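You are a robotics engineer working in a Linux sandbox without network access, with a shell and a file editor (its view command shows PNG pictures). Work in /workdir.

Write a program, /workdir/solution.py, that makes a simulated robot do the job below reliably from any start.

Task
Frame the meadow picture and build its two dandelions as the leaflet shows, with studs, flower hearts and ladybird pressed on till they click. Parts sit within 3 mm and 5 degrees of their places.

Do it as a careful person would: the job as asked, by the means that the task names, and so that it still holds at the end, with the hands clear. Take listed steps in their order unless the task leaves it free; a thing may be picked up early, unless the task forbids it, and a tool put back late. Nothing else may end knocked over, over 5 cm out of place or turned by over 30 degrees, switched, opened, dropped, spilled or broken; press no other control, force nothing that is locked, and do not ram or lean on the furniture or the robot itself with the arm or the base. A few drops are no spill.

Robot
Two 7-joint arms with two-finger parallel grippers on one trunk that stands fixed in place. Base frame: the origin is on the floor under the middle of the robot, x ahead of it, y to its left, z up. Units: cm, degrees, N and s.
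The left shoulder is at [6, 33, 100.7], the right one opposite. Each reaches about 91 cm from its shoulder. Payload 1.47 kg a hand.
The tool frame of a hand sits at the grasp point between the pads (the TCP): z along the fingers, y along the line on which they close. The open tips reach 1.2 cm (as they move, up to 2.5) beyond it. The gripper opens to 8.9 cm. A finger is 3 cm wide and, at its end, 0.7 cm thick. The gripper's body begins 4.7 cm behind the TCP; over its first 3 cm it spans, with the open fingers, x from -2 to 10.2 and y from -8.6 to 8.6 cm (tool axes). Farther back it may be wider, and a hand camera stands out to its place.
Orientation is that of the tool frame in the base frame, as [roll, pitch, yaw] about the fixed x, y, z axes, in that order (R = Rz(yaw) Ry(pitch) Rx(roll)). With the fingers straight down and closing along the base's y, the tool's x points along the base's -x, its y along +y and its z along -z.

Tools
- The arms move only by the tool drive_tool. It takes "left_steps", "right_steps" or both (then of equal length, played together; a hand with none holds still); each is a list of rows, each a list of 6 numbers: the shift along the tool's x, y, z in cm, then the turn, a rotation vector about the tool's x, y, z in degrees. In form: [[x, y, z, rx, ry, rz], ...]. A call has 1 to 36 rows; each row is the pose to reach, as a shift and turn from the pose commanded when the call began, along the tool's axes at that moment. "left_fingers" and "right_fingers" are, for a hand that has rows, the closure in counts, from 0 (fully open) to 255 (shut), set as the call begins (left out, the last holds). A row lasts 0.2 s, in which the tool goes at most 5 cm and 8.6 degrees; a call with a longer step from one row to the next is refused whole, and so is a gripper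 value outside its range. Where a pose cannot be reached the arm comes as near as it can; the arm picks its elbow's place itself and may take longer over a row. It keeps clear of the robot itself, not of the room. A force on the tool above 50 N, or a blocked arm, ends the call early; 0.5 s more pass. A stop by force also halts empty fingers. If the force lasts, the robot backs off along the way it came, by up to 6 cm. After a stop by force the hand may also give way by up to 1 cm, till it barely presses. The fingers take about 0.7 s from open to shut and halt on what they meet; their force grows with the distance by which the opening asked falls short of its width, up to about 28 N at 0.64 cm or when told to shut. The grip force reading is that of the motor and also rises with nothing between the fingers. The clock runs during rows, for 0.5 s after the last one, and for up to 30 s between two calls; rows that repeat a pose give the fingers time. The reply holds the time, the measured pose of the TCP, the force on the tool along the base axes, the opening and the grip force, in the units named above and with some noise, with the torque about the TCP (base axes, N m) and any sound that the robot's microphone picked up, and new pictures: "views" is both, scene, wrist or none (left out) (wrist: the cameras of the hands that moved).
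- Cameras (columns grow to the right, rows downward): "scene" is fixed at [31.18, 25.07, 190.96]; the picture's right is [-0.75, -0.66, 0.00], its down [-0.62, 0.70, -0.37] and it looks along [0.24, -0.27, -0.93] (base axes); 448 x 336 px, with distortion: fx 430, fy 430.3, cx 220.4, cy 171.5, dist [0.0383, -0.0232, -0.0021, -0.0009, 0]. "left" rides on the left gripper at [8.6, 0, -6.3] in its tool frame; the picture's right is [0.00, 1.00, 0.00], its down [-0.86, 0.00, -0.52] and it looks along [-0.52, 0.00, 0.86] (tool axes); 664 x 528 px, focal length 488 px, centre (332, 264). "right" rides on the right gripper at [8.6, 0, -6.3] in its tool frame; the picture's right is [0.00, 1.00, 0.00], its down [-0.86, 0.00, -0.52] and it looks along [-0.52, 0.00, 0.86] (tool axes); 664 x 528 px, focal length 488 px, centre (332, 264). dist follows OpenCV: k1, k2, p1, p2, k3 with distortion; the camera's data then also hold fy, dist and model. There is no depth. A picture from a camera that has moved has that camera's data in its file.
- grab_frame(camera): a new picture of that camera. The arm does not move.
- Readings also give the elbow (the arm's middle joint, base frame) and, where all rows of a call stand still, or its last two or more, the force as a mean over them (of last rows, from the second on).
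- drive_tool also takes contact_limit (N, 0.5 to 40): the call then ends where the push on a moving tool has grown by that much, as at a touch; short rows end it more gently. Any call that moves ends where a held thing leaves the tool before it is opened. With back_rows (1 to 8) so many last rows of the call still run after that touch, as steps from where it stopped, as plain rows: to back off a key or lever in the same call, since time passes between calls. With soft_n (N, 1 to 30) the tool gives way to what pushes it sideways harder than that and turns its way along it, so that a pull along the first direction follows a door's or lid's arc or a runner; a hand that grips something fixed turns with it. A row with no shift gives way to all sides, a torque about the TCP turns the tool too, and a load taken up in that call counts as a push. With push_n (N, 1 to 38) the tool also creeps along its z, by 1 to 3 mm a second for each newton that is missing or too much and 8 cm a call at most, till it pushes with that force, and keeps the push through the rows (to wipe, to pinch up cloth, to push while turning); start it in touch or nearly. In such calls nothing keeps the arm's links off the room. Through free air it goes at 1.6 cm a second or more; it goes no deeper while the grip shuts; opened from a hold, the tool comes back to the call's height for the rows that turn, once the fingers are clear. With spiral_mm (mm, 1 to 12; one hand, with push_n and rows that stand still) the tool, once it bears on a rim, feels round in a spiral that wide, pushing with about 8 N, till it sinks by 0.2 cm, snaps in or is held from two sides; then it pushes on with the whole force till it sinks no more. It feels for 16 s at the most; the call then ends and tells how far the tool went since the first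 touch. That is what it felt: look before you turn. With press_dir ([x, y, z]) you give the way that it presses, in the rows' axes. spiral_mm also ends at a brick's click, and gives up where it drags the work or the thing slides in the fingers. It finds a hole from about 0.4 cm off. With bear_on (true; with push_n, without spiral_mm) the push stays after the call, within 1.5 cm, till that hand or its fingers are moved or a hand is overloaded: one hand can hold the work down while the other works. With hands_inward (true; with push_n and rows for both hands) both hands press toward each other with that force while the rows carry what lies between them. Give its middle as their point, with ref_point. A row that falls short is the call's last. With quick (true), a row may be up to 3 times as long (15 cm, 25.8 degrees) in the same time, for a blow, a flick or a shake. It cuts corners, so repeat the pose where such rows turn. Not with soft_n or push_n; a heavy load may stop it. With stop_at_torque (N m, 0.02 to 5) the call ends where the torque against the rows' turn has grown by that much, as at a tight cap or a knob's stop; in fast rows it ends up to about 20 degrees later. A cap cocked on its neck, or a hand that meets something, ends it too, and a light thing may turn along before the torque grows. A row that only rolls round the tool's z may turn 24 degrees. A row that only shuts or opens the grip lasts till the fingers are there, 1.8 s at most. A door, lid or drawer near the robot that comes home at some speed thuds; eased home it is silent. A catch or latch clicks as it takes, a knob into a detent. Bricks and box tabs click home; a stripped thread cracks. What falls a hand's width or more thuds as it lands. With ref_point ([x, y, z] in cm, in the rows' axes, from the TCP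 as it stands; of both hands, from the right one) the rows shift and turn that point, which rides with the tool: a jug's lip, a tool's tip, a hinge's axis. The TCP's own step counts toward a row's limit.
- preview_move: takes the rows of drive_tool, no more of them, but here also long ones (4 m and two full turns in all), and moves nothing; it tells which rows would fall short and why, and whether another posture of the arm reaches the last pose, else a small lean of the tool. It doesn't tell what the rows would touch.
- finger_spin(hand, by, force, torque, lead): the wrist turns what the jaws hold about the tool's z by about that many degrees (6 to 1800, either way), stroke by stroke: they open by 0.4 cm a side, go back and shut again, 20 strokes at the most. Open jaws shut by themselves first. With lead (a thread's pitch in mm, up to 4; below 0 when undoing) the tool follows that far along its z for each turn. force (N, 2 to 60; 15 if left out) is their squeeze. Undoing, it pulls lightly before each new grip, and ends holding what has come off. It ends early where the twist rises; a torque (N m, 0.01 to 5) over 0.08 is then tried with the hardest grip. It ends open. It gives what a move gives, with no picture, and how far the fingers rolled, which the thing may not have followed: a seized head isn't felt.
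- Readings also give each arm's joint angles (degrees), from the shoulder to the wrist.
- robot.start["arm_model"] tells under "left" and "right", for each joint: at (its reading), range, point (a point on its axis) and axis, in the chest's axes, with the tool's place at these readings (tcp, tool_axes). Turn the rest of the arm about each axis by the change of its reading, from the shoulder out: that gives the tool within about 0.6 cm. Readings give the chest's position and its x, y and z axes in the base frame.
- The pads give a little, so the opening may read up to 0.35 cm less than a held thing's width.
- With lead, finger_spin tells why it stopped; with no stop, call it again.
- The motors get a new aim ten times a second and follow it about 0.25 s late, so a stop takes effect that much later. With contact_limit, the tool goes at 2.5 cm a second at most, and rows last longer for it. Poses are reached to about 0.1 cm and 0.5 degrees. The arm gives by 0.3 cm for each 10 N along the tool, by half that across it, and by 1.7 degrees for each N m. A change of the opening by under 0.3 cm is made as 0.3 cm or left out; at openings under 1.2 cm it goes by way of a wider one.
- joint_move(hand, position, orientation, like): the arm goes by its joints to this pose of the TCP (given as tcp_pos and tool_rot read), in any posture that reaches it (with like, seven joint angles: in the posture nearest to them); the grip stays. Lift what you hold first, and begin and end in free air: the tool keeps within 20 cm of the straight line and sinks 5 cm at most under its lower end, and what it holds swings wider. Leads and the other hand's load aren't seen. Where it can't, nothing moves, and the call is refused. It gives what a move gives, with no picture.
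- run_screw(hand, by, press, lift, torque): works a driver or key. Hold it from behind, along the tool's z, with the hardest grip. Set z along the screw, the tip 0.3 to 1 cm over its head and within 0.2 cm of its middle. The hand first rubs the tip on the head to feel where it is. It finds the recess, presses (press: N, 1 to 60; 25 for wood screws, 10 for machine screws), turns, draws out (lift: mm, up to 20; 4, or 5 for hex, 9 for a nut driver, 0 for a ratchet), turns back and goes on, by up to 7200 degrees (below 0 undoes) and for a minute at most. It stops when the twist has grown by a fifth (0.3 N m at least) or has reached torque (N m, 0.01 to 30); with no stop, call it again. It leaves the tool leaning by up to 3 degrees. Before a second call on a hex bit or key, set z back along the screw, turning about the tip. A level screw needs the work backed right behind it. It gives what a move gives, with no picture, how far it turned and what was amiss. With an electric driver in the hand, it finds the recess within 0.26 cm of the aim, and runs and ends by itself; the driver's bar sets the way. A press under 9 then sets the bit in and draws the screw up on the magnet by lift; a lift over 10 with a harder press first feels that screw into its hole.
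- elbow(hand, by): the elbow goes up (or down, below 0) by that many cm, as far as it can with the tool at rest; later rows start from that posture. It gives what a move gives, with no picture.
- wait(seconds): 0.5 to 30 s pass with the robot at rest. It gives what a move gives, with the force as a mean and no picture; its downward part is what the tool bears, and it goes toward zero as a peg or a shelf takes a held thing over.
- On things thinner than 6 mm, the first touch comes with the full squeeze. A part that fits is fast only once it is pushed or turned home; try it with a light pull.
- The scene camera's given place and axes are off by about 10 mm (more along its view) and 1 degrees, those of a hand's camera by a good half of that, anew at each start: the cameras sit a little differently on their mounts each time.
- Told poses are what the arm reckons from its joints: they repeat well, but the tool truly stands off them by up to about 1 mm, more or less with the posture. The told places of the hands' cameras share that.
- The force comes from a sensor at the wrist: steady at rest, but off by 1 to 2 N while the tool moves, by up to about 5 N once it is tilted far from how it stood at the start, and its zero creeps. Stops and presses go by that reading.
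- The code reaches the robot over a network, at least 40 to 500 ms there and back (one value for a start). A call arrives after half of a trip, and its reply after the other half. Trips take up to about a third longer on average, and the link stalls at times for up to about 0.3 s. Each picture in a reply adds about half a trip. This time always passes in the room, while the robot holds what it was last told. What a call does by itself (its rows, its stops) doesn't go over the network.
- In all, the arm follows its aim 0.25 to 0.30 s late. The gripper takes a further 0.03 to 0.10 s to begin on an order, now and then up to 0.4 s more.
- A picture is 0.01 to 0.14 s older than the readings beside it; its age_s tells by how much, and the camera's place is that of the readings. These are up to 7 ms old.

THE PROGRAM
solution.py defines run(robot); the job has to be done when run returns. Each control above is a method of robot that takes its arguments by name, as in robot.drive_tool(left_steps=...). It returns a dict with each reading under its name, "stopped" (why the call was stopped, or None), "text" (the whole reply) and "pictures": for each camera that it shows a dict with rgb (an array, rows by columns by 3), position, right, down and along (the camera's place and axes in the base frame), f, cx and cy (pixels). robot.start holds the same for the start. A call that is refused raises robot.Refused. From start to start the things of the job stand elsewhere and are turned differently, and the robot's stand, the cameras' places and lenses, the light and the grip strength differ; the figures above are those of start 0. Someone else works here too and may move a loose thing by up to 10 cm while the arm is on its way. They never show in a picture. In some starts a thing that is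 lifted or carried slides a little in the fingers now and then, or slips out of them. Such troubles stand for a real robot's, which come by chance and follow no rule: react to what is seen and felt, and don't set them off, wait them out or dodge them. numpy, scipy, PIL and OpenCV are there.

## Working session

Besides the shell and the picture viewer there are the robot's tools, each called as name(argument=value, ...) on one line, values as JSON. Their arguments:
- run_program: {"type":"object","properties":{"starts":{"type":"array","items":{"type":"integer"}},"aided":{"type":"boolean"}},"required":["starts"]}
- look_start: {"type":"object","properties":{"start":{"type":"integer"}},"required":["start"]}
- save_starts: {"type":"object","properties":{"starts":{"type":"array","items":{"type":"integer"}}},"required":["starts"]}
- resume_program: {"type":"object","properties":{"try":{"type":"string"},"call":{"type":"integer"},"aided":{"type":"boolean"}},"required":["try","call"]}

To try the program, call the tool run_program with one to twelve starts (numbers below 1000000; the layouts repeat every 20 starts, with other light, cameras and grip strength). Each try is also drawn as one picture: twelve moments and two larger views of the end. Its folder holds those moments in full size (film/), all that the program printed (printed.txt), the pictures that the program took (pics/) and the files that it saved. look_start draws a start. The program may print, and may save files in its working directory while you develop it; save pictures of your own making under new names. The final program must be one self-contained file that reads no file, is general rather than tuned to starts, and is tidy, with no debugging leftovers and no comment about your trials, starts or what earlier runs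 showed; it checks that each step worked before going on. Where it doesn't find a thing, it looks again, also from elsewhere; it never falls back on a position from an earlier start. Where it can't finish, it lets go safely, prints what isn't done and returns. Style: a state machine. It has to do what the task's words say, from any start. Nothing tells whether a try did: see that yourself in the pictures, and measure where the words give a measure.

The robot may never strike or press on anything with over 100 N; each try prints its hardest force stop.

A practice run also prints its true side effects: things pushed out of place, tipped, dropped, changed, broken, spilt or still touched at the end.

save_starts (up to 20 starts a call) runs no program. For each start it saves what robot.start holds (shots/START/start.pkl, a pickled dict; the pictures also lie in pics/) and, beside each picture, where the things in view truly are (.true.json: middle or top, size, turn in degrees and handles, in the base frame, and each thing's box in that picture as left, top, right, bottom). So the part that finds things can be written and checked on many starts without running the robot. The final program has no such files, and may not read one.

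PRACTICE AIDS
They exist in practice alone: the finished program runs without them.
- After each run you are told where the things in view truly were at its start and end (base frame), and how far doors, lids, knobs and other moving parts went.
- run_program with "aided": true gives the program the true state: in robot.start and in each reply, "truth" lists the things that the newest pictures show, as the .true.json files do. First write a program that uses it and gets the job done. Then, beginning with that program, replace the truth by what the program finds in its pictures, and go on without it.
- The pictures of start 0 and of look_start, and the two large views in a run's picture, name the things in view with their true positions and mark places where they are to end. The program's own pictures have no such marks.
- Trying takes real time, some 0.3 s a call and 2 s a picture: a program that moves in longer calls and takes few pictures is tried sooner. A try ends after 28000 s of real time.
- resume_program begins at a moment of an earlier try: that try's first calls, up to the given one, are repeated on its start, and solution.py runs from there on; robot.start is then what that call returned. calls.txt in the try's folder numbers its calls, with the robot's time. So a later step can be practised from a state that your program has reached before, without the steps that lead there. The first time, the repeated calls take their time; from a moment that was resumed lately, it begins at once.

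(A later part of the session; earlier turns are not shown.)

```bash
cd /workdir && cat src/g_job.py | head -520
```

```text
# ---------------------------------------------------------------- the job

class State(Enum):
    FIND_BOARD = auto()
    CALIBRATE = auto()
    SEARCH = auto()
    CHOOSE = auto()
    SLIDE = auto()
    PICK = auto()
    RELAY = auto()
    HAND_OVER = auto()
    ALIGN = auto()
    INSERT = auto()
    CHECK = auto()
    RETAKE = auto()
    PRESS = auto()
    RESTORE = auto()
    RECOVER = auto()
    SET_ASIDE = auto()
    FIND_MOVED = auto()
    FIND_FALLEN = auto()
    REFIND_BOARD = auto()
    GIVE_UP = auto()
    DONE = auto()


MEETING = np.array([47, 0, 20])    # where the hands meet, above the table
PATIENCE = 70    # states that one step of the leaflet may take
SEARCHES = ((48, 330), (46, 250), (32, 150), (40, 30), (26, 90))    # distance, right hand's wind
BOARD_VIEWS = ((0, 0, 40, 330), (-7, 0, 36, 255), (-3, -7, 42, 180), (0, 7, 34, 90))


class Job:
    """The state machine. Each state is a method that returns the next state."""

    def __init__(self, robot):
        self.robot = robot
        self.hands = [Hand(robot, "right"), Hand(robot, "left")]
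        self.hand = self.hands[0]
        self.scene = self.plan = self.seat = self.destination = self.lost = self.trouble = None
        self.holding = self.calibrated = self.unpressed = False
        self.effort = self.searches = self.slides = self.impasses = 0
        self.failures, self.faults = [], []

    def run(self):
        state = State.FIND_BOARD
        while state is not State.DONE:
            self.effort += 1
            try:
                state = self.give_up() if self.effort > PATIENCE else getattr(self, state.name.lower())()
            except (Trouble, ValueError, self.robot.Refused) as trouble:
                print(f"{state.name}: {trouble}")
                self.trouble, state = trouble, State.RECOVER

    @property
    def steps(self):
        return LEAFLET[len(self.scene.mounted):] if self.scene else LEAFLET

    @property
    def idle_hand(self):
        return next(hand for hand in self.hands if hand is not self.hand)

    def planner(self):
        return Planner(self.scene, self.hands, self.hand, self.failures)

    def next_step(self):
        self.effort = self.searches = self.slides = self.impasses = 0
        self.failures = []
        return State.CHOOSE

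    # ---- moving about

    def use(self, hand):
        """Makes this the working hand; the other one goes out of its way."""
        if hand is not self.hand:
            self.travel(self.hand.parking)
            self.hand = hand
        if hand.table:
            self.scene.board = shifted(self.scene.board, Z * (hand.table - self.scene.table))

    def travel(self, goal):
        hand, load = self.hand, np.zeros((0, 3))
        if self.holding:
            load = apply(self.plan.grip, self.plan.part.kind.shape.points)
        (start, *stops), stride = self.planner().route(hand, goal, load)
        if norm(at(start) - at(hand.aim)) > 0.5:
            hand.move(start)
        for stop in stops:
            hand.swing(stop, stride)
        if norm(at(goal) - at(stops[-1])) > 0.1:
            hand.move(goal)

    def look_at(self, target, distance, wind):
        """A picture of the target from a safe pose, or None if there is none."""
        hand, relief = self.hand, Relief(self.scene)
        for other in sorted(range(30, 331, 30), key=lambda w: abs(w - wind)):
            pose = hand.viewpoint(target, distance, other)
            if pose is not None and relief.room(hand.body(pose, hand.width)) == 3:
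                self.travel(pose)
                return hand.look()
        return None

    def explore(self, distance, wind, around, enough=lambda: False):
        """Looks over the working hand's half of the table, outward from a place."""
        scene, hand = self.scene, self.hand
        offset = FINE.xy - at(scene.home)[:2]
        todo = (hand.side * offset[..., 1] > -2) & (np.abs(offset) < (30, 52)).all(-1)
        hand.grip(FULL_OPENING)
        while not enough():
            table = FINE.morph(scene.level_ground(), cv2.MORPH_DILATE, 1.5)
            places = FINE.xy[FINE.morph(todo & table, cv2.MORPH_OPEN, 1.5)]
            if not len(places):
                return
            nearest = places[norm(places - around[:2], axis=1).argmin()]
            target = places[norm(places - nearest, axis=1) < 0.45 * distance].mean(0)
            todo &= np.minimum(norm(FINE.xy - target, axis=2), norm(FINE.xy - nearest, axis=2)) > 5
            view = self.look_at(np.r_[target, scene.table], distance, hand.mirrored(wind))
            if view:
                scene.observe(view)
                seen = FINE.morph(FINE.from_above(view, scene.table)[1], cv2.MORPH_ERODE, 3)
                todo &= ~seen | (norm(FINE.xy - at(view.pose)[:2], axis=2) > 0.95 * distance)

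    def lift(self):
        self.hand.move(self.planner().raised(self.hand.aim, hand_points(0)))

    def let_go(self):
        self.hand.grip(self.hand.width + RELEASE)
        self.holding = False
        self.lift()

    # ---- getting to know the place

    def find_board(self):
        """Looks for the board from one place after another."""
        self.scene = None
        for hand in sorted(self.hands, key=lambda h: h is not self.hand):
            hand.forget_camera()
            if at(hand.pose)[2] < 100:
                hand.move(shifted(hand.aim, Z * 6), opening=FULL_OPENING)
        hand = self.hand = self.hands[0]
        self.hands[1].swing(self.hands[1].parking)
        for x, y, wind in ((62, -5, 330), (62, 15, 300), (72, -15, 300), (52, 0, 240)):
            hand.swing(hand.viewpoint(np.array([x, y, 76]), 50, wind))
            board = spot_board(hand.look(), BOARD, np.arange(64, 85, 2.5), [])
            if board is not None:
                self.scene = Scene(board)
                return State.CALIBRATE
        print("The picture board was not found.")
        return State.GIVE_UP

    def touch_board(self, board, views):
        """How much higher the board is felt to be than seen; adds two close pictures of it."""
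        hand = self.hand
        touch = tool_pose(apply(board, (-8.7, 7 * hand.side, SLAB_TOP + tip_reach(0))),
                          yaw_of(board) - 90 * hand.side)
        hand.swing(hand.first_in_reach(shifted(touch, (3, 0, 14)), shifted(touch, Z * 14)))
        views.append(hand.look())
        hand.move(shifted(touch, Z * 6), opening=0)
        if not hand.feel(shifted(touch, Z * -2.2), 2, 0.15):
            raise Trouble("the fingers did not meet the board")
        rise = Z * (at(hand.pose)[2] - at(touch)[2])
        hand.move(shifted(touch, Z * 12))
        hand.grip(FULL_OPENING)
        places = (apply(board, (-6, 4 * hand.side, 16)), at(hand.aim))
        hand.swing(hand.first_in_reach(*(tool_pose(p, yaw_of(board) + 90 * hand.side) for p in places)))
        views.append(hand.look())
        return rise

    def calibrate(self):
        """Each hand finds how its camera sits, feels the table's level and maps its side."""
        scene = self.scene
        for hand in self.hands:
            self.use(hand)
            views = []
            for x, y, distance, wind in BOARD_VIEWS:
                target = at(scene.board) + (x, y * hand.side, 0)
                hand.swing(hand.viewpoint(target, distance, hand.mirrored(wind)))
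                views.append(hand.look())
            board = fit_camera(hand, views, scene.board, False)
            rise = self.touch_board(board, views)
            hand.camera_error = inv(views[0].told) @ shifted(views[0].pose, rise)
            scene.board = scene.home = fit_camera(hand, views, shifted(board, rise), True)
            hand.doubt, hand.table, hand.table_colour = 0, scene.table, scene.table_colour(views[0])
            for view in views[:len(BOARD_VIEWS)]:
                scene.observe(view)
            self.explore(*SEARCHES[0], at(scene.board))
        self.calibrated = True
        return State.SEARCH if scene.missing() else State.CHOOSE

    def search(self):
        """Looks again for missing parts, each time from elsewhere."""
        scene, around = self.scene, at(self.hand.pose)
        self.searches += 1
        for hand in sorted(self.hands, key=lambda h: h is not self.hand):
            if scene.missing():
                self.use(hand)
                self.explore(*SEARCHES[self.searches % len(SEARCHES)], around,
                             lambda: not scene.missing())
        return State.SEARCH if scene.missing() and self.searches < 3 else State.CHOOSE

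    # ---- one part

    def choose(self):
        """Decides what comes next: a rescue, a search, a slide of the board, a relay or a mounting."""
        scene, planner, steps = self.scene, self.planner(), self.steps
        if not steps:
            return State.RESTORE
        kind, seat = steps[0].kind, scene.board @ steps[0].seat
        self.lost = next((part for part in scene.loose if part.fallen), None)
        if self.lost:
            self.plan = planner.rescue(self.lost)
            return State.PICK if self.plan else self.way_out([self.lost], State.FIND_FALLEN)
        if kind in scene.missing() and self.searches < len(SEARCHES):
            return State.SEARCH
        parts = [part for part in scene.loose if part.kind is kind]
        if not parts:
            print(f"No {kind.name} was found.")
            return State.GIVE_UP
        shift, blockers = planner.slide(steps) if self.may_slide() else (np.zeros(3), [])
        if shift.any() and not blockers:
            return self.slide_by(shift)
        self.plan = (planner.relay(blockers, reserved=scene.footprint(2, shift))
                     or planner.direct(parts, seat) or planner.relay(parts, seat))
        return State.PICK if self.plan else self.way_out(parts, State.SEARCH)

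    def may_slide(self):
        return bool(self.scene.mounted) and self.slides < 3

    def slide_by(self, shift):
        self.destination = shifted(self.scene.board, shift)
        return State.SLIDE

    def way_out(self, parts, look_again):
        """For parts that no hand gets at: takes the board away from them, or looks again."""
        print(f"No way was found to take the {parts[0].kind.name}.")
        self.impasses += 1
        beside = [part for part in parts if -0.5 < part.gap(self.scene.board) < 3.5]
        if beside and self.may_slide():
            shift, blockers = self.planner().slide(self.steps, beside)
            if shift.any() and not blockers:
                return self.slide_by(shift)
        return look_again if self.impasses < 4 else State.GIVE_UP

    def pick(self):
        """Measures the part from close by and grips it."""
        scene, plan, old, kind = self.scene, self.plan, self.plan.part, self.plan.part.kind
        self.use(plan.hand)
        self.hand.clicked = False
        self.hand.grip(plan.opening)
        self.travel(stand_off(kind, plan.pick))
        if old.fallen:
            scene.loose.remove(old)
            self.hand.take(old, plan.pick)
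            return self.picked()
        part = min((p for p in scene.observe(self.hand.look()) if p.kind is kind),
                   key=lambda p: norm(at(p.pose) - at(old.pose)), default=None)
        if part is None or not part.overlaps(old):
            scene.loose = [p for p in scene.loose if p is not old]
            raise Trouble(f"the {kind.name} is not where it was")
        turn = wrap(yaw_of(part.pose) - yaw_of(old.pose), kind.period) if kind.period else 0
        shift = at(part.pose) - at(old.pose)
        pick = twisted(plan.pick, np.r_[shift, Z * turn], at(old.pose))
        if (abs(turn) > 20 or norm(shift) > 1.5 or self.hand.spare(pick) < -0.5
                or not Relief(scene, part).room(self.hand.body(pick, plan.opening))):
            return State.CHOOSE
        self.hand.take(part, pick)
        plan.part, plan.pick = part, pick
        if not self.measure_grip(self.hand.look()) and len(self.failures) < 3:
            raise Trouble(f"the {kind.name} does not lie between the fingers as it should")
        scene.ground |= part.footprint(0.4)
        scene.loose.remove(part)
        return self.picked()

    def picked(self):
        self.holding = True
        if self.plan.spot is not None:
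            return State.RELAY
        return State.HAND_OVER if self.plan.part.fallen else State.ALIGN

    def measure_grip(self, view):
        """Fits the held part to the picture; tells whether it was found between the fingers."""
        if not self.hand.holds(self.plan.part):
            raise Trouble(f"the {self.plan.part.kind.name} is no longer held")
        pose = held_pose(view, self.plan.part.kind, self.plan.grip)
        if pose is not None:
            self.plan.grip = inv(view.tool) @ pose
        return pose is not None

    def relay(self):
        """Sets the held part down on the table."""
        plan, hand, planner = self.plan, self.hand, self.planner()
        way = planner.put(plan, plan.spot)
        if way is None:
            return State.SET_ASIDE
        self.travel(planner.raised(way[1], at(plan.grip)[None]))
        if not plan.part.fallen:
            self.measure_grip(hand.look())
        put = flat(at(plan.spot), yaw_of(hand.pose @ plan.grip)) @ inv(plan.grip)
        hand.move(placed(put, at(hand.aim)))
        if not hand.feel(shifted(put, Z * -1), 2.5, 0.2):
            raise Trouble(f"the {plan.part.kind.name} did not meet the table")
        pose = hand.pose @ plan.grip
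        plan.part.pose = self.scene.on_table(pose)
        self.scene.loose += [] if plan.part.fallen else [plan.part]
        self.let_go()
        return self.resumed()

    def hand_over(self):
        """Passes a rail that is held the wrong way up to the other hand, which takes it from above."""
        giver, plan, kind = self.hand, self.plan, self.plan.part.kind
        taker = idle = self.idle_hand
        rail = frame(MEETING + Z * self.scene.table, X * 90 * giver.side)
        give = min((pose @ inv(plan.grip) for pose in kind.alike(rail)), key=lambda pose: pose[2, 2])
        self.travel(giver.righted(give))
        giver.jump(give)
        self.measure_grip(giver.look())
        grip, part = grip_of(kind, 0, -5.2), Part(kind, np.eye(4))
        take = max((pose @ inv(grip) for pose in kind.alike(giver.pose @ plan.grip)),
                   key=lambda pose: norm(at(pose) - at(give)))
        taker.grip(kind.width + 2.5)
        taker.jump(take @ frame(-12 * Z))
        try:
            taker.take(part, take)
            self.hand, self.plan, idle = taker, Plan(taker, part, take, grip, 0, 0), giver
        finally:
            idle.grip(idle.width + 2)
            idle.move(idle.aim @ frame(-12 * Z))
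            idle.jump(idle.parking)
        taker.jump(taker.righted(take))
        return State.ALIGN

    def align(self):
        """Measures the held part and its peg in one picture."""
        scene, plan, hand, step = self.scene, self.plan, self.hand, self.steps[0]
        kind, planner = step.kind, self.planner()
        way = planner.put(plan, scene.board @ step.seat)
        if way is None or plan.tries > 3:
            return State.SET_ASIDE
        plan.tries, plan.put = plan.tries + 1, way[1]
        self.travel(planner.hover(hand, kind, plan.put, plan.grip))
        view = hand.look()
        if not self.measure_grip(view):
            raise Trouble(f"the {kind.name} does not sit in the fingers as it should")
        held = view.tool @ plan.grip
        seat = scene.locate_seat(view, step, kind.shape.cover(held, 0.1))
        debug(view, [(kind.shape, held), (scene.assembly, seat @ inv(step.seat))], kind.shape.cover(held, -0.01))
        turn = wrap(yaw_of(seat) - yaw_of(held), kind.period) if kind.period else 0
        if abs(turn) > 20 or norm(lean_of(held)) > 10:
            return State.ALIGN
        self.seat = flat(at(seat), yaw_of(held) + turn)
        if kind.is_rail:
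            hole = min(apply(self.seat, kind.holes), key=lambda h: norm(h - at(view.pose)))
            self.seat = twisted(self.seat, np.r_[0, 0, 0, Z * (0, 0, 0.5, -0.5)[plan.tries - 1]], hole)
        return State.INSERT

    def gaps(self):
        """How far each hole of the held part stands above its place."""
        kind = self.plan.part.kind
        if kind.shape.solids:
            self.measure_grip(self.hand.look())
        return (apply(self.hand.pose @ self.plan.grip, kind.holes) - apply(self.seat, kind.holes))[:, 2]

    def insert(self):
        """Lowers the part over its peg, and feels for the peg if it bears on the tip."""
        plan, hand, step = self.plan, self.hand, self.steps[0]
        seated = self.seat @ inv(plan.grip)
        above = shifted(seated, Z * (step.depth + 0.8))
        hand.move(placed(above, np.r_[at(above)[:2], at(hand.aim)[2]]), above)
        hand.clicked = False
        hand.feel(shifted(seated, Z * -0.4), 5, 0.15)
        log("touch", at(hand.pose) - at(seated))
        gaps = self.gaps()
        log("insert", gaps, step.depth, hand.clicked)
        if gaps.min() > 0.42 and not hand.clicked:
            hand.spiral()
            gaps = self.gaps()
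            log("spiral", gaps, at(hand.pose) - at(seated))
        if not hand.clicked and (gaps.min() > 0.5 or gaps.max() > 0.5 + 0.3 * step.depth):
            raise Trouble(f"the {step.kind.name} did not go onto its peg")
        plan.put, plan.part.pose = hand.aim, self.seat
        self.let_go()
        return State.CHECK

    def check(self):
        """Looks whether the part sits on its seat; a click is proof enough."""
        scene, hand, step = self.scene, self.hand, self.steps[0]
        view = None
        if step.kind.is_rail:
            view = self.look_at(at(self.seat), 32, hand.wind(hand.pose))
        sits = scene.shows_mounted(view or hand.look(), step)
        if not sits and not hand.clicked and not self.plan.retaken:
            return State.RETAKE
        return self.seated()

    def seated(self):
        step = self.steps[0]
        self.scene.mounted.append(step)
        self.unpressed = step.kind.clicks and not self.hand.clicked
        return State.PRESS if self.unpressed else self.next_step()

    def retake(self):
        """Grips again a part that does not seem to sit well on its seat."""
        plan = self.plan
        plan.retaken = True
        self.travel(plan.put @ frame(-STAND_OFF * Z))
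        self.hand.take(plan.part, plan.put)
        self.holding = True
        return State.ALIGN

    def press(self):
        """Presses the cap home with the tips of the shut fingers."""
        scene, plan, hand, step = self.scene, self.plan, self.plan.hand, self.scene.mounted[-1]
        plan.presses += 1
        if plan.presses > 1 or plan.part.fallen:
            self.use(hand)
            self.travel(plan.put @ frame(-STAND_OFF * Z))
            scene.locate_board(hand.look())
        top = apply(scene.board @ step.seat, Z * step.kind.height)
        touch = placed(plan.put, top - plan.put[:3, 2] * tip_reach(0))
        hand.move(placed(touch, np.r_[at(touch)[:2], at(hand.aim)[2] + 0.5]), opening=0)
        hand.move(shifted(touch, Z * 1.2))
        for force in (20, 28, 36):
            hand.feel(shifted(touch, Z * -3), force, 0.15)
            log("press", force, hand.clicked, at(hand.pose) - at(touch))
            hand.move(shifted(touch, Z * 1.2))
            if hand.clicked:
                break
        if not hand.clicked and plan.presses < 2:
            return State.PRESS
        if not hand.clicked:
            self.faults.append(f"{step} did not click")
        self.unpressed = False
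        return self.next_step()

    # ---- the board

    def slide(self):
        """Draws the board over the table by its near rail, which the pegs hold."""
        scene, handle = self.scene, Part(LONG_RAIL, self.scene.board @ LEAFLET[0].seat)
        self.slides += 1
        way = self.destination @ inv(scene.board)
        plans = (next((plan for plan in self.planner().picks(handle, hand, False)
                       if hand.spare(way @ plan.pick) > 0.5 and plan.pick[2, 2] < -0.999), None)
                 for hand in self.hands)
        plan = min(filter(None, plans), key=lambda plan: plan.cost, default=None)
        if plan is None:
            raise Trouble("no hand can slide the board")
        hand, grip = plan.hand, inv(plan.pick) @ scene.board
        self.use(hand)
        hand.grip(plan.opening)
        self.travel(stand_off(LONG_RAIL, plan.pick))
        scene.locate_board(hand.look())
        hand.take(handle, scene.board @ inv(grip))
        try:
            hand.feel(scene.on_table(self.destination) @ inv(grip), 12, 0.5)
        finally:
            scene.board = scene.on_table(hand.pose @ grip)
        self.let_go()
        scene.locate_board(hand.look())
        log("slid", at(scene.board) - at(self.destination), yaw_of(scene.board) - yaw_of(self.destination))
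        return State.CHOOSE

    def restore(self):
        """Puts the board back where it stood, and takes the hand away to where it sees the picture."""
        scene = self.scene
        if norm((at(scene.board) - at(scene.home))[:2]) > 0.6 and self.may_slide():
            self.destination = scene.home
            return State.SLIDE
        if self.look_at(at(scene.board), 42, self.hand.mirrored(300)) is None:
            self.travel(self.hand.parking)
        print("Not done: " + ", ".join(self.faults) if self.faults else "The picture is finished.")
        return State.DONE

    # ---- when things go wrong

    def recover(self):
        """Gets the hand clear, and goes on according to what it holds."""
        plan, hand = self.plan, self.hand
        if not self.calibrated:
            return State.FIND_BOARD
        if plan:
            self.failures.append((plan.hand, plan.hand.wind(plan.pick)))
        if self.holding:
            plan.part.pose = placed(plan.part.pose, at(hand.pose @ plan.grip))
            plan.part.fallen |= not hand.holds(plan.part)
        if self.holding and hand.holds(plan.part):
            self.lift()
        else:
            self.let_go()
        return State.REFIND_BOARD if isinstance(self.trouble, BoardMoved) else self.resumed()

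    def resumed(self):
        plan = self.plan
        if self.holding:
            return self.picked() if plan.spot is None else State.SET_ASIDE
        if plan and plan.part not in self.scene.loose and plan.part.kind in self.scene.missing():
            self.lost = plan.part
            return State.FIND_FALLEN if plan.part.fallen else State.FIND_MOVED
        return State.PRESS if self.unpressed else State.CHOOSE

    def set_aside(self):
        """Finds a new spot for the held part, so that it can be taken anew."""
        plan, planner = self.plan, self.planner()
        spots = (spot for spot in planner.spots(plan.part)
                 if plan.spot is None or norm(at(spot) - at(plan.spot)) > 4)
        plan.spot = next((spot for spot in spots if planner.put(plan, spot)), None)
        return State.GIVE_UP if plan.spot is None else State.RELAY

    def views_of(self, place, distance, winds):
        """Pictures of a place from several sides, one after the other."""
        if not self.holding:
            self.use(self.hand if self.hand.side * place[1] > -12 else self.idle_hand)
            self.hand.grip(FULL_OPENING)
        winds = sorted(winds, reverse=bool(self.hand.wind(self.hand.pose) > 180))
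        return filter(None, (self.look_at(place, distance, wind) for wind in winds))

    def find_moved(self):
        """Looks round the place from which a part was moved."""
```

```bash
cd /workdir && sed -n 518,600p src/g_job.py; cat src/f_plan.py; cat src/h_dev.py; cat dev/run_dev.py
```

```text
    def find_moved(self):
        """Looks round the place from which a part was moved."""
        scene, lost = self.scene, self.lost
        for view in self.views_of(at(lost.pose), lost.kind.length + 30, (90, 180, 270)):
            scene.observe(view)
            if lost.kind not in scene.missing():
                return State.CHOOSE
        return State.FIND_FALLEN

    def find_fallen(self):
        """Looks for a part that has slipped out, first from afar, then closely how it lies."""
        scene, lost, step = self.scene, self.lost, self.steps[0]
        log("LOST", at(lost.pose))
        scene.loose = [part for part in scene.loose if part is not lost]
        places = [at(scene.on_table(lost.pose))] + [at(scene.home) + (-5, y, 0) for y in (0, 25, -25, 45)]
        for distance, place in zip((lost.kind.length + 30, 48, 48, 48, 48), places):
            views = list(self.views_of(place, distance, (100, 260)))
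            part = views and spot_fallen(views, lost.kind, scene, place, 0.6 * distance)
            if part:
                turn = 15 * (self.effort % 3 - 1)
                views = list(self.views_of(apply(part.pose, lost.kind.middle), lost.kind.length + 19,
                                           (60 + turn, 180 + turn, 300 + turn)))
                part = views and measure_fallen(views, part, scene)
            astray = part and (part.tilt > 15 or norm(at(part.pose) - at(scene.board @ step.seat)) > 0.6)
            aligned = self.plan and self.plan.put is not None
            if aligned and not astray and any(scene.shows_mounted(view, step) for view in views):
                return self.seated()
            if part:
                log("FOUND", apply(part.pose, part.kind.middle), part.tilt, part.fallen)
                scene.loose.append(part)
                return State.CHOOSE
        return State.SEARCH

    def refind_board(self):
        """Looks for the board from afar; someone may have moved it."""
        scene, before = self.scene, self.scene.board
        for view in self.views_of(at(before), 50, (60, 150, 240, 330)):
            load = self.plan.part.kind.shape.cover(view.tool @ self.plan.grip, 0.2) if self.holding else []
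            spotted = spot_board(view, scene.assembly, [scene.table], load)
            scene.board = before if spotted is None else scene.on_table(spotted)
            with suppress(BoardMoved):
                scene.locate_board(view, load, 0.6)
                if norm(at(scene.board) - at(before)) > 1.5:
                    scene.home = shifted(scene.home, at(scene.board) - at(before))
                return self.resumed()
        if self.holding:
            return State.SET_ASIDE
        print("The picture board was not found again.")
        return State.GIVE_UP

    def give_up(self):
        """Sets down what is held, takes the hand away and tells what is not done."""
        with suppress(Trouble, ValueError, self.robot.Refused):
            if self.holding and self.set_aside() is State.RELAY:
                self.relay()
        with suppress(Trouble, ValueError, self.robot.Refused):
            if self.holding:
                self.hand.feel(shifted(self.hand.aim, Z * -15), 2.5)
            if self.scene:
                self.let_go()
                self.travel(self.hand.parking)
        unpressed = [f"{self.scene.mounted[-1]} did not click"] if self.unpressed else []
        print("Not done:", ", ".join(self.faults + unpressed + [str(step) for step in self.steps]))
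        return State.DONE


# ---------------------------------------------------------------- planning

CARRY_LEVEL, STAND_OFF, RELEASE = 6.8, 6.5, 0.8
PITCHES = (0, -7, 7, -14, 14, -22, -30, -38, -45, -52)
STEEPEST_MOUNT = 14


@dataclass
class Plan:
    """How a hand takes a part, and the spot to put it on; None if it goes to its seat."""
    hand: Hand
    part: Part
    pick: np.ndarray     # the tool's pose
    grip: np.ndarray     # the part's pose in the tool's frame
    opening: float
    cost: float
    spot: np.ndarray = None
    put: np.ndarray = None    # the tool's pose at the seat
    tries: int = 0
    presses: int = 0
    retaken: bool = False


@cache
def pitched(pitch):
    """The hand's turn with its camera's side lowered by the pitch."""
    return tool_pose((0, 0, 0), 0, -pitch * Y)


@cache
def grip_of(kind, pitch, along):
    """The pose in the tool's frame of a level part that the pitched fingers hold low down."""
    side = 1 if pitch >= 0 else -1
    inset = min(1.5, 0.35 / np.tan(np.radians(2 * abs(pitch) + 0.1)))
    tool = pitched(pitch)
    low_corner = apply(tool, (1.5 * side, 0, tip_reach(kind.width)))
    return inv(shifted(tool, (along - side * inset, 0, 0.75 if kind.is_rail else 0.17) - low_corner))


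def grasps(part, to_mount):
    """Cost, tool pose, grip and opening of each way to take a part."""
    kind = part.kind
    pitches = [pitch for pitch in PITCHES if abs(pitch) <= STEEPEST_MOUNT or not to_mount]
    if kind.is_rail:
        hole = kind.length / 2 - 1.3
        alongs = [6.5 - hole, 5 - hole, 3.5 - hole] + ([] if to_mount else [0, 3, 6])
        rolls = [0] if to_mount else [0, -6, 6, -13, 13, -20, 20]
        grips = [(0.07 * abs(pitch) + 0.14 * abs(roll) + 0.1 * abs(along) + 3 * rise,
                  grip_of(kind, pitch, along) @ frame(Z * 0.9, X * roll)
                  @ frame(-Z * (0.9 + rise + 0.02 * abs(roll))))
                 for pitch, along, roll, rise in product(pitches, alongs, rolls, (0, 0.4))]
    else:
        grips = [(0.07 * abs(pitch), grip_of(kind, pitch, 0)) for pitch in pitches]
        grips += [(1.3, grip_of(kind, 0, along)) for along in (-0.9, 0.9)]
    for turn in range(0, 360, 180 if kind.is_rail else 15):
        spin = flat((0, 0, 0), turn)
        askew = abs(wrap(turn, 180)) * (kind is LADYBIRD)
        for (cost, grip), slack in product(grips, (1.6, 0.7)):
            if askew <= 30 or not to_mount:
                yield (cost + 0.02 * askew + 1.5 * (1.6 - slack), part.pose @ spin @ inv(grip),
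                       grip @ inv(spin) if kind is LADYBIRD else grip, kind.width + slack)


def rail_rescues(part, to_mount):
    """The same for a fallen rail. It is passed to the other hand, or else set down as it lies."""
    kind = part.kind
    lying = max((part.pose @ frame(kind.middle, X * roll) @ frame(-kind.middle)
                 for roll in range(0, 360, 90)), key=lambda pose: pose[2, 2])
    for cost, tool, grip, opening in grasps(Part(kind, lying), to_mount):
        grip = inv(tool) @ part.pose if to_mount else grip @ frame(Z * (part.span - kind.width) / 2)
        yield cost, tool, grip, opening + part.span - kind.width


def round_rescues(part, _):
    """The same for a fallen round part, which is set down as near to upright as may be."""
    kind, axis, tip = part.kind, part.pose[:3, 2], tip_reach(part.kind.width)
    pinch = apply(part.pose, Z * (0.5 if kind.clicks else 0.35))
    for turn, pitch, along, depth in product(range(0, 360, 15), (-45, -30, -14, 0, 14, 22, 30),
                                             (-0.9, -0.45, 0, 0.45, 0.9), (0.1, 0.25, 0.5)):
        tool = flat(pinch, bearing(axis) + turn) @ pitched(pitch) @ frame((along, 0, depth - tip))
        askew = 0.3 < abs(tool[:3, 1] @ axis) < (0.9 if kind.clicks else 2)
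        for put in map(pitched, [pitch] if askew else (14, 0, -14, -30, -45, -58, -70)):
            held = put @ inv(tool) @ part.pose
            tilt = np.degrees(np.arccos(held[2, 2].clip(-1, 1)))
            low = apply(held, kind.shape.points)[:, 2].min()
            rest = min(low, apply(put, [(-1.5, 0, tip), (1.5, 0, tip)])[:, 2].min() - 0.1)
            cost = 0.06 * tilt if tilt < max(35, min(95, part.tilt - 30)) else 15
            cost += 20 * askew + 2.5 * (low - rest) + 2 * (0.5 - depth) + 1 + put[2, 2]
            grip = inv(put) @ flat(np.r_[apply(held, kind.middle)[:2], rest])
            yield cost, tool, grip, kind.width + 1.3


def stand_off(kind, pick):
    """The pose from which the camera sees the part before the fingers go round it."""
    return pick @ frame((3 if kind.is_rail else 0, 0, -STAND_OFF))


class Planner:
    """Finds ways to take, carry and set down parts in the scene as it is now."""

    def __init__(self, scene, hands, working, failures):
        self.scene, self.hands, self.working = scene, hands, working
        self.failures = failures    # hand and wind of the grips that led to trouble
        self.relief = cache(lambda without=None: Relief(scene, without))

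    def raised(self, pose, points):
        """The pose, lifted until all the points are above the board's pegs."""
        low = apply(pose, points)[:, 2].min()
        return shifted(pose, Z * max(0, self.scene.table + CARRY_LEVEL - low))

    def hover(self, hand, kind, put, grip):
        """The pose above and beside a seat from which both the held part and the peg are seen."""
        aside = (put @ grip)[:3, 1] if kind.is_rail else -put[:3, 0] * (1, 1, 0)
        if kind.is_rail:
            aside = aside * np.sign(aside @ (hand.shoulder - at(put)))
        pose = shifted(put, aside * (2.8 if kind.is_rail else kind.width / 2))
        return self.raised(pose, at(grip)[None])

    def picks(self, part, hand, to_mount):
        """The ways in which the hand can take the part, cheapest first."""
        plans, relief = [], self.relief(part)
        ways = grasps if not part.fallen else rail_rescues if part.kind.is_rail else round_rescues
        for cost, tool, grip, opening in sorted(ways(part, to_mount), key=lambda way: way[0]):
            while plans and plans[0].cost <= cost:
                yield plans.pop(0)
            if not hand.leans_well(tool):
                continue
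            back = stand_off(part.kind, tool)
            if all(hand.spare(pose) > 0 for pose in (tool, back, self.raised(tool, hand_points(0)))):
                room = min(relief.room(hand.body(pose, opening))
                           for pose in (tool, back, tool @ frame(-2 * Z)))
                cost += (3 - room) ** 2 * 0.3 + 0.2 * (hand is not self.working)
                cost += 0.001 * abs(hand.wind(tool) - 180)
                cost += 0.7 * sum(hand is other and abs(hand.wind(tool) - wind) < 25
                                  for other, wind in self.failures)
                if room:
                    insort(plans, Plan(hand, part, tool, grip, opening, cost), key=lambda p: p.cost)
        yield from plans

    def best_picks(self, parts, to_mount):
        """Each hand's cheapest way to take each of the parts, cheapest first."""
        plans = (next(self.picks(part, hand, to_mount), None) for part in parts for hand in self.hands)
        return sorted(filter(None, plans), key=lambda plan: plan.cost)

    def put(self, plan, target):
        """The cost and the tool pose of the best way to set the part down there, or None."""
        hand, kind, ways = plan.hand, plan.part.kind, []
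        for pose in kind.alike(target):
            tool = pose @ inv(plan.grip)
            poses = (shifted(tool, Z * 0.3), self.hover(hand, kind, tool, plan.grip))
            spare = min(hand.spare(pose) for pose in poses)
            if spare > 0 and hand.leans_well(tool):
                room = min(self.relief(plan.part).room(hand.body(pose, kind.width + RELEASE))
                           for pose in poses)
                cost = (3 - room) ** 2 * 0.3 + 0.001 * abs(hand.wind(tool) - hand.wind(plan.pick))
                ways += [(cost + 0.1 * max(0, 2 - spare), tool)] if room else []
        return min(ways, key=lambda way: way[0], default=None)

    def direct(self, parts, seat):
        """The best plan that takes one of the parts straight to the seat, or None."""
        best, puts = None, {}
        for part, hand in product(parts, self.hands):
            for plan in self.picks(part, hand, True):
                plan.cost += 0.12 * norm(at(part.pose) - at(seat))
                if best and plan.cost >= best.cost:
                    break
                key = (plan.hand, plan.grip.round(3).tobytes())
                if key not in puts:
                    puts[key] = self.put(plan, seat)
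                if puts[key]:
                    plan.cost += puts[key][0]
                    best = plan if not best or plan.cost < best.cost else best
        return best

    def spots(self, part, reserved=False):
        """Poses of the part on free table, nearest first."""
        scene, kind = self.scene, part.kind
        taken = ~scene.level_ground() | scene.footprint(1) | reserved
        taken |= np.any([p.footprint() for p in scene.loose if p is not part], axis=0)
        found = []
        for yaw in range(0, 180, 30) if kind.is_rail else [yaw_of(part.pose)]:
            half = (kind.length / 2 + 1.8, kind.width / 2 + 2.2 + 2 * part.fallen)
            kernel = FINE.oblong(half, yaw, 16) if kind.is_rail else FINE.disc(half[1])
            free = cv2.filter2D(taken.astype(np.float32), -1, kernel.astype(np.float32)) < 0.5
            places = FINE.xy[::8, ::8][free[::8, ::8]]
            found += [flat(np.r_[xy, scene.table], yaw) for xy in places]
        return sorted(found, key=lambda pose: norm(at(pose) - at(part.pose)))

    def relay(self, parts, seat=None, reserved=False):
        """A plan that moves one of the parts to a spot from which it gets to the seat, or None."""
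        for plan in self.best_picks(parts, False):
            kind = plan.part.kind
            for margin in (1.5, -3):
                takers = [h for h in self.hands if seat is None or reach(h, kind, seat) > margin]
                spots = (spot for spot in self.spots(plan.part, reserved)
                         if any(reach(h, kind, spot) > margin for h in takers)
                         and self.put(plan, spot))
                for plan.spot in islice(spots, 0, 24, 3):
                    if seat is None or self.direct([Part(kind, plan.spot)], seat):
                        return plan
        return None

    def rescue(self, part):
        """A plan that turns a fallen part up or brings it onto the free table, or None."""
        plans = self.best_picks([part], True) if part.kind.is_rail and part.tilt > 45 else []
        return plans[0] if plans else self.relay([part])

    def slide(self, steps, stuck=()):
        """The shift of the board that best brings the seats in reach, and the parts in its way."""
        scene, level, options = self.scene, self.scene.level_ground(), []
        prints = [(p, p.footprint(2.4 if p.kind is LONG_RAIL else 0.6)) for p in scene.loose]
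        here = scene.footprint(0.6)
        takers = {}
        for step in steps:
            near = {h: max((reach(h, p.kind, p.pose) for p in scene.loose if p.kind is step.kind),
                           default=0) for h in self.hands}
            takers[step] = [h for h in self.hands if near[h] >= min(-5, max(near.values()))]
        for shift in product(np.arange(4.5, -22, -1.5), (0, -3, 3, -6, 6), [0]):
            swept = scene.footprint(0.6, shift) & ~here
            if not level[swept].all():
                continue
            blockers = [part for part, cells in prints if cells[swept].any()]
            cost = 2.5 * len(blockers) + 0.8 * any(shift) + 0.02 * norm(shift)
            board = shifted(scene.board, shift)
            cost += sum(np.interp(part.gap(board), (1.5, 3.5), (12 if part in stuck else 0.5, 0))
                        for part in scene.loose if part not in blockers)
            cost += 50 * bool(stuck and blockers)
            for step in steps:
                seat = board @ step.seat
                spare = {hand: reach(hand, step.kind, seat) for hand in self.hands}
                cost += np.interp(max(spare[h] for h in takers[step]), (-5, -3, 0, 1.5), (1, 0.4, 0.3, 0))
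                if step is steps[0]:
                    cost += 10 * max(0, 1.5 - max(spare.values()))
            options.append((cost, np.array(shift), blockers))
        return min(options, key=lambda option: option[0])[1:]

    def route(self, hand, goal, load=np.zeros((0, 3))):
        """Poses that lead the hand clear of everything to the goal, and how far it may swing at once."""
        points = np.vstack([hand_points(round(hand.width, 1)), load])
        first, last = self.raised(hand.aim, points), self.raised(goal, points)
        start, end = (self.raised(hand.upright(at(pose), hand.wind(pose)), points) if steep(pose) else pose
                      for pose in (first, last))

        def like(pose, place):
            return tool_pose(place, hand.outward(place) + hand.wind(pose), lean_of(pose @ FINGERS_DOWN))

        routes = [[], [like(end, at(start))], [like(start, at(end))]]
        for z in (max(at(start)[2], at(end)[2]), self.scene.table + 30):
            hub = np.r_[at(self.scene.home)[:2] + (-18, 15 * hand.side), z]
            routes.append([like(start, hub), like(end, hub)])
        best = (0, None)
        for vias in routes:
            stops = [first] * steep(first) + [start, *vias, end] + [last] * steep(last)
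            poses = [p for a, b in zip(stops, stops[1:]) for p in hand.between(a, b, 1.5, 8)]
            rooms = [self.relief().room(np.vstack([hand.body(p, hand.width), apply(p, load)]))
                     * (hand.spare(p) > -0.6) for p in poses]
            leaving = len(list(takewhile(lambda room: room == 0, rooms[:4])))
            room = min(rooms[leaving:-1], default=3) - 0.01 * sum(r < 2 for r in rooms)
            best = max(best, (room, stops), key=lambda way: way[0])
            if room >= 2:
                break
        if best[1] is None:
            raise Trouble("no clear way for the hand")
        return best[1], 4 * best[0] + 4


def reach(hand, kind, pose):
    """By how many cm the upright hand can reach a part's grip."""
    along = kind.length / 2 - 7.8 if kind.is_rail else 0
    return max(hand.spare(hand.upright(apply(pose, (x, 0, 2.5)))) for x in {along, -along})


def log(*a): pass
def debug(*a): pass


import pickle,time,sys,traceback
T0=time.time(); REC=[]; N=[0]; JOB=[None]
def fmt(a):
    if isinstance(a,str) or a is None or isinstance(a,(bool,np.bool_)): return str(a)
    return str(np.round(np.asarray(a,float),2).tolist())
import builtins
LOG=open('log.txt','w',buffering=1)
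def quiet(*a,**k): builtins.print(*a,file=LOG)
def print(*a,**k): builtins.print(*a,f'[call {N[0]} pic {len(REC)}]'); quiet(*a)
def log(*a):
    quiet('   ',*[fmt(x) for x in a])
    if a[0]=='FOUND' and TRUTH: a=a+(str([(t['name'],t['centre'],t['tilt']) for t in things(TRUTH[-1][1]) if norm(t['centre']-a[1])<2.5]),)
    if a[0] in('LOST','FOUND','spiral'): builtins.print('   ',*[fmt(x) for x in a],(JOB[0].plan.part if a[0]=='spiral' else JOB[0].lost).kind.name,f'[call {N[0]} pic {len(REC)}]')
def debug(view,items,cover=[]):
    im=(255*(view.rgb/255.)**.75).astype(np.uint8)
    for k,(shape,pose) in enumerate(items):
        p,n=view.contour(shape,pose,cover if k else [],900)
        for u in view.project(p)[::2]: cv2.circle(im,tuple(np.rint(u*16).astype(int)),6,(255,0,255),-1,cv2.LINE_AA,4)
    cv2.imwrite(f'dbg_{len(REC)-1:03d}.jpg',im[...,::-1])
class Spy:
    def __init__(s,r): s.r=r; s.start=r.start; s.Refused=r.Refused; s.t=0
    def __getattr__(s,n):
        def f(**k):
            try: rep=getattr(s.r,n)(**k)
            except s.Refused:
                if n=='joint_move': h=[h for h in JOB[0].hands if h.name==k['hand']][0]; print('refused',h.name,fmt(at(h.pose)),fmt(h.pose[:3,2]),h.joints.round(),'->',fmt(k['position']),np.round(k['like']))
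                raise
            N[0]+=1; s.t=rep.get('t',s.t)
            st=rep.get('stopped')
            if rep.get('truth') and rep.get('pictures'): TRUTH.append((len(REC),rep['truth']))
            extra=[x for x in rep if not x.startswith(('left_','right_','chest')) and x not in ('stopped','text','t','pictures','truth','stops so far','taken') and not x.startswith(('stopped','hardest')) and 'joints allow' not in x and x!='heard' or (x=='heard' and rep[x]!='snap')]
            if (st and 'as was asked' not in st) or extra: (quiet if 'spiral_mm' in k else print)('    #',N[0],n,str(st)[:160],[(x,rep[x]) for x in extra])
            return rep
        return f
_look=Hand.look
def look(s):
    v=_look(s); j=JOB[0]; sc=j.scene
    REC.append(dict(hand=s.name,mount=s.mount,err=s.camera_error,rgb=cv2.imencode('.png',v.rgb,[cv2.IMWRITE_PNG_COMPRESSION,1])[1],told=v.told,width=v.width,f=v.focal,state=j.now,board=sc and sc.board,mounted=sc and len(sc.mounted),colour=s.table_colour,grip=j.plan.grip if j.holding else None,kind=j.plan.part.kind.name if j.plan else None,loose=sc and [(p.kind.name,p.pose) for p in sc.loose]))
    return v
Hand.look=look
def save(job):
    sc=job.scene
    d=dict(hands=[(h.camera_error,h.table_colour,h.aim,h.mount,h.table) for h in job.hands],hand=job.hands.index(job.hand),board=sc.board,home=sc.home,ground=np.packbits(sc.ground),loose=[(p.kind.name,p.pose) for p in sc.loose],mounted=len(sc.mounted))
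    pickle.dump(d,open(f'ck_{N[0]}.pkl','wb'))
def restore(job,blob):
    d=pickle.loads(blob); K={k.name:k for k in KINDS}
    for h,(e,c,a,m,t) in zip(job.hands,d['hands']): h.camera_error,h.table_colour,h.aim,h.mount,h.table,h.doubt=e,c,a,m,t,0
    job.hand=job.hands[d['hand']]; sc=job.scene=Scene(d['home']); sc.board=d['board']; sc.ground=np.unpackbits(d['ground']).reshape(FINE.shape)>0
    sc.loose=[Part(K[n],p,Counter({K[n]:1})) for n,p in d['loose']]; sc.mounted=LEAFLET[:d['mounted']]
    job.calibrated=True; job.find_board=lambda: State.CHOOSE
RESUME=None
TRUTH=[]
def things(t): return t['things'] if isinstance(t,dict) else t
def verdict(robot,job):
    T=[]
    try:
        if job.holding or job.steps: print('VERDICT FAIL unfinished'); return
        for p,d in (((-3.6,-7,2),16),((0,0,0),42)):
            job.look_at(apply(job.scene.board,p),d,job.hand.mirrored(300)); T+=things(TRUTH[-1][1])
        for p,w in (((-9,-13,2),240),((-9,-11,2),120),((-10,-10,2),330)):
            if not any('ladyb' in t['name'] for t in T): job.look_at(apply(job.scene.board,p),15,job.hand.mirrored(w)); T+=things(TRUTH[-1][1])
    except Exception as e: print('verdict look',e)
    b=[t for t in T if t['name']=='meadow picture']
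    c=[t['centre'][:2] for t in T if t['name']=='corner stud']; c=np.unique(c,axis=0)
    if len(c)!=4: print('VERDICT studs?',c); return
    c=c[np.argsort(c[:,1])]; yaw=bearing(c[2:].mean(0)-c[:2].mean(0))-90
    b=[dict(centre=np.r_[c.mean(0),0],yaw=yaw-90)]
    B=flat((*b[0]['centre'][:2],74),yaw); bad=[]; o=99
    for st in LEAFLET:
        want=apply(B@st.seat,Z*st.kind.height/2); t=min(T,key=lambda t:norm(t['centre']-want)); d=t['centre']-want
        if t.get('tilt',0)>4 or norm(d[:2])>.3 or abs(d[2])>.11+.04*(st.kind is LADYBIRD) or abs(max(t['size'][:2])-st.kind.length)>.15: bad.append((str(st),t['name'],d.round(2).tolist()))
        if st.kind is LADYBIRD: o=wrap(t['yaw']-b[0]['yaw'])
    b0=next((t for _,tt in [(0,robot.start['truth'])]+TRUTH for t in things(tt) if t['name']=='meadow picture'),dict(centre=b[0]['centre'],yaw=b[0]['yaw']))
    print('VERDICT','OK' if not bad and abs(o)<5 else 'FAIL',bad[:4],'ladybird %.1f'%o,'board moved',(np.array(b[0]['centre'])-b0['centre'])[:2].round(1).tolist(),'%.1f'%(b[0]['yaw']-b0['yaw']))
def run(robot):
    spy=Spy(robot)
    if RESUME:
        spy.start=dict(pickle.loads(RESUME[2]),**{k:v for k,v in robot.start.items() if k!='pictures'}); N[0]=RESUME[0]
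    job=JOB[0]=Job(spy)
    if RESUME: restore(job,RESUME[1])
    else: pickle.dump({'arm_model':robot.start['arm_model'],'pictures':{n:{k:v for k,v in p.items() if k!='rgb'} for n,p in robot.start['pictures'].items()}},open('start.pkl','wb'))
    for st in State:
        name=st.name.lower()
        if hasattr(job,name):
            def wrapd(f=getattr(job,name),name=name):
                job.now=name; p=job.plan
                if name=='choose': save(job)
                if name=='pick': quiet(f"PICK {p.part.kind.name} {at(p.part.pose)[:2].round(1)} {p.hand.name} wind {p.hand.wind(p.pick):.0f} lean {norm(lean_of(p.pick@FINGERS_DOWN)):.0f} cost {p.cost:.1f} spot {None if p.spot is None else at(p.spot)[:2]} | call {N[0]} pic {len(REC)} t {spy.t:.0f} real {time.time()-T0:.0f}")
                elif name not in('choose','check','align','insert','press'): (print if name in('search','set_aside','retake','refind_board','hand_over') else quiet)(name.upper(),f'| call {N[0]} pic {len(REC)} t {spy.t:.0f}',fmt(at(job.destination)-at(job.scene.board)) if name=='slide' else [k.name for k in job.scene.missing()] if name=='search' else '')
                return f()
            setattr(job,name,wrapd)
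    try: job.run()
    except Exception: print(traceback.format_exc())
    if 'truth' in robot.start: verdict(robot,job)
    print('END calls',N[0],'pics',len(REC),'t',spy.t,'real',round(time.time()-T0),'MB',__import__('resource').getrusage(0).ru_maxrss//1024)
    pickle.dump(dict(truth=TRUTH,views=REC,ground=job.scene and job.scene.ground),open('rec.pkl','wb'))
```

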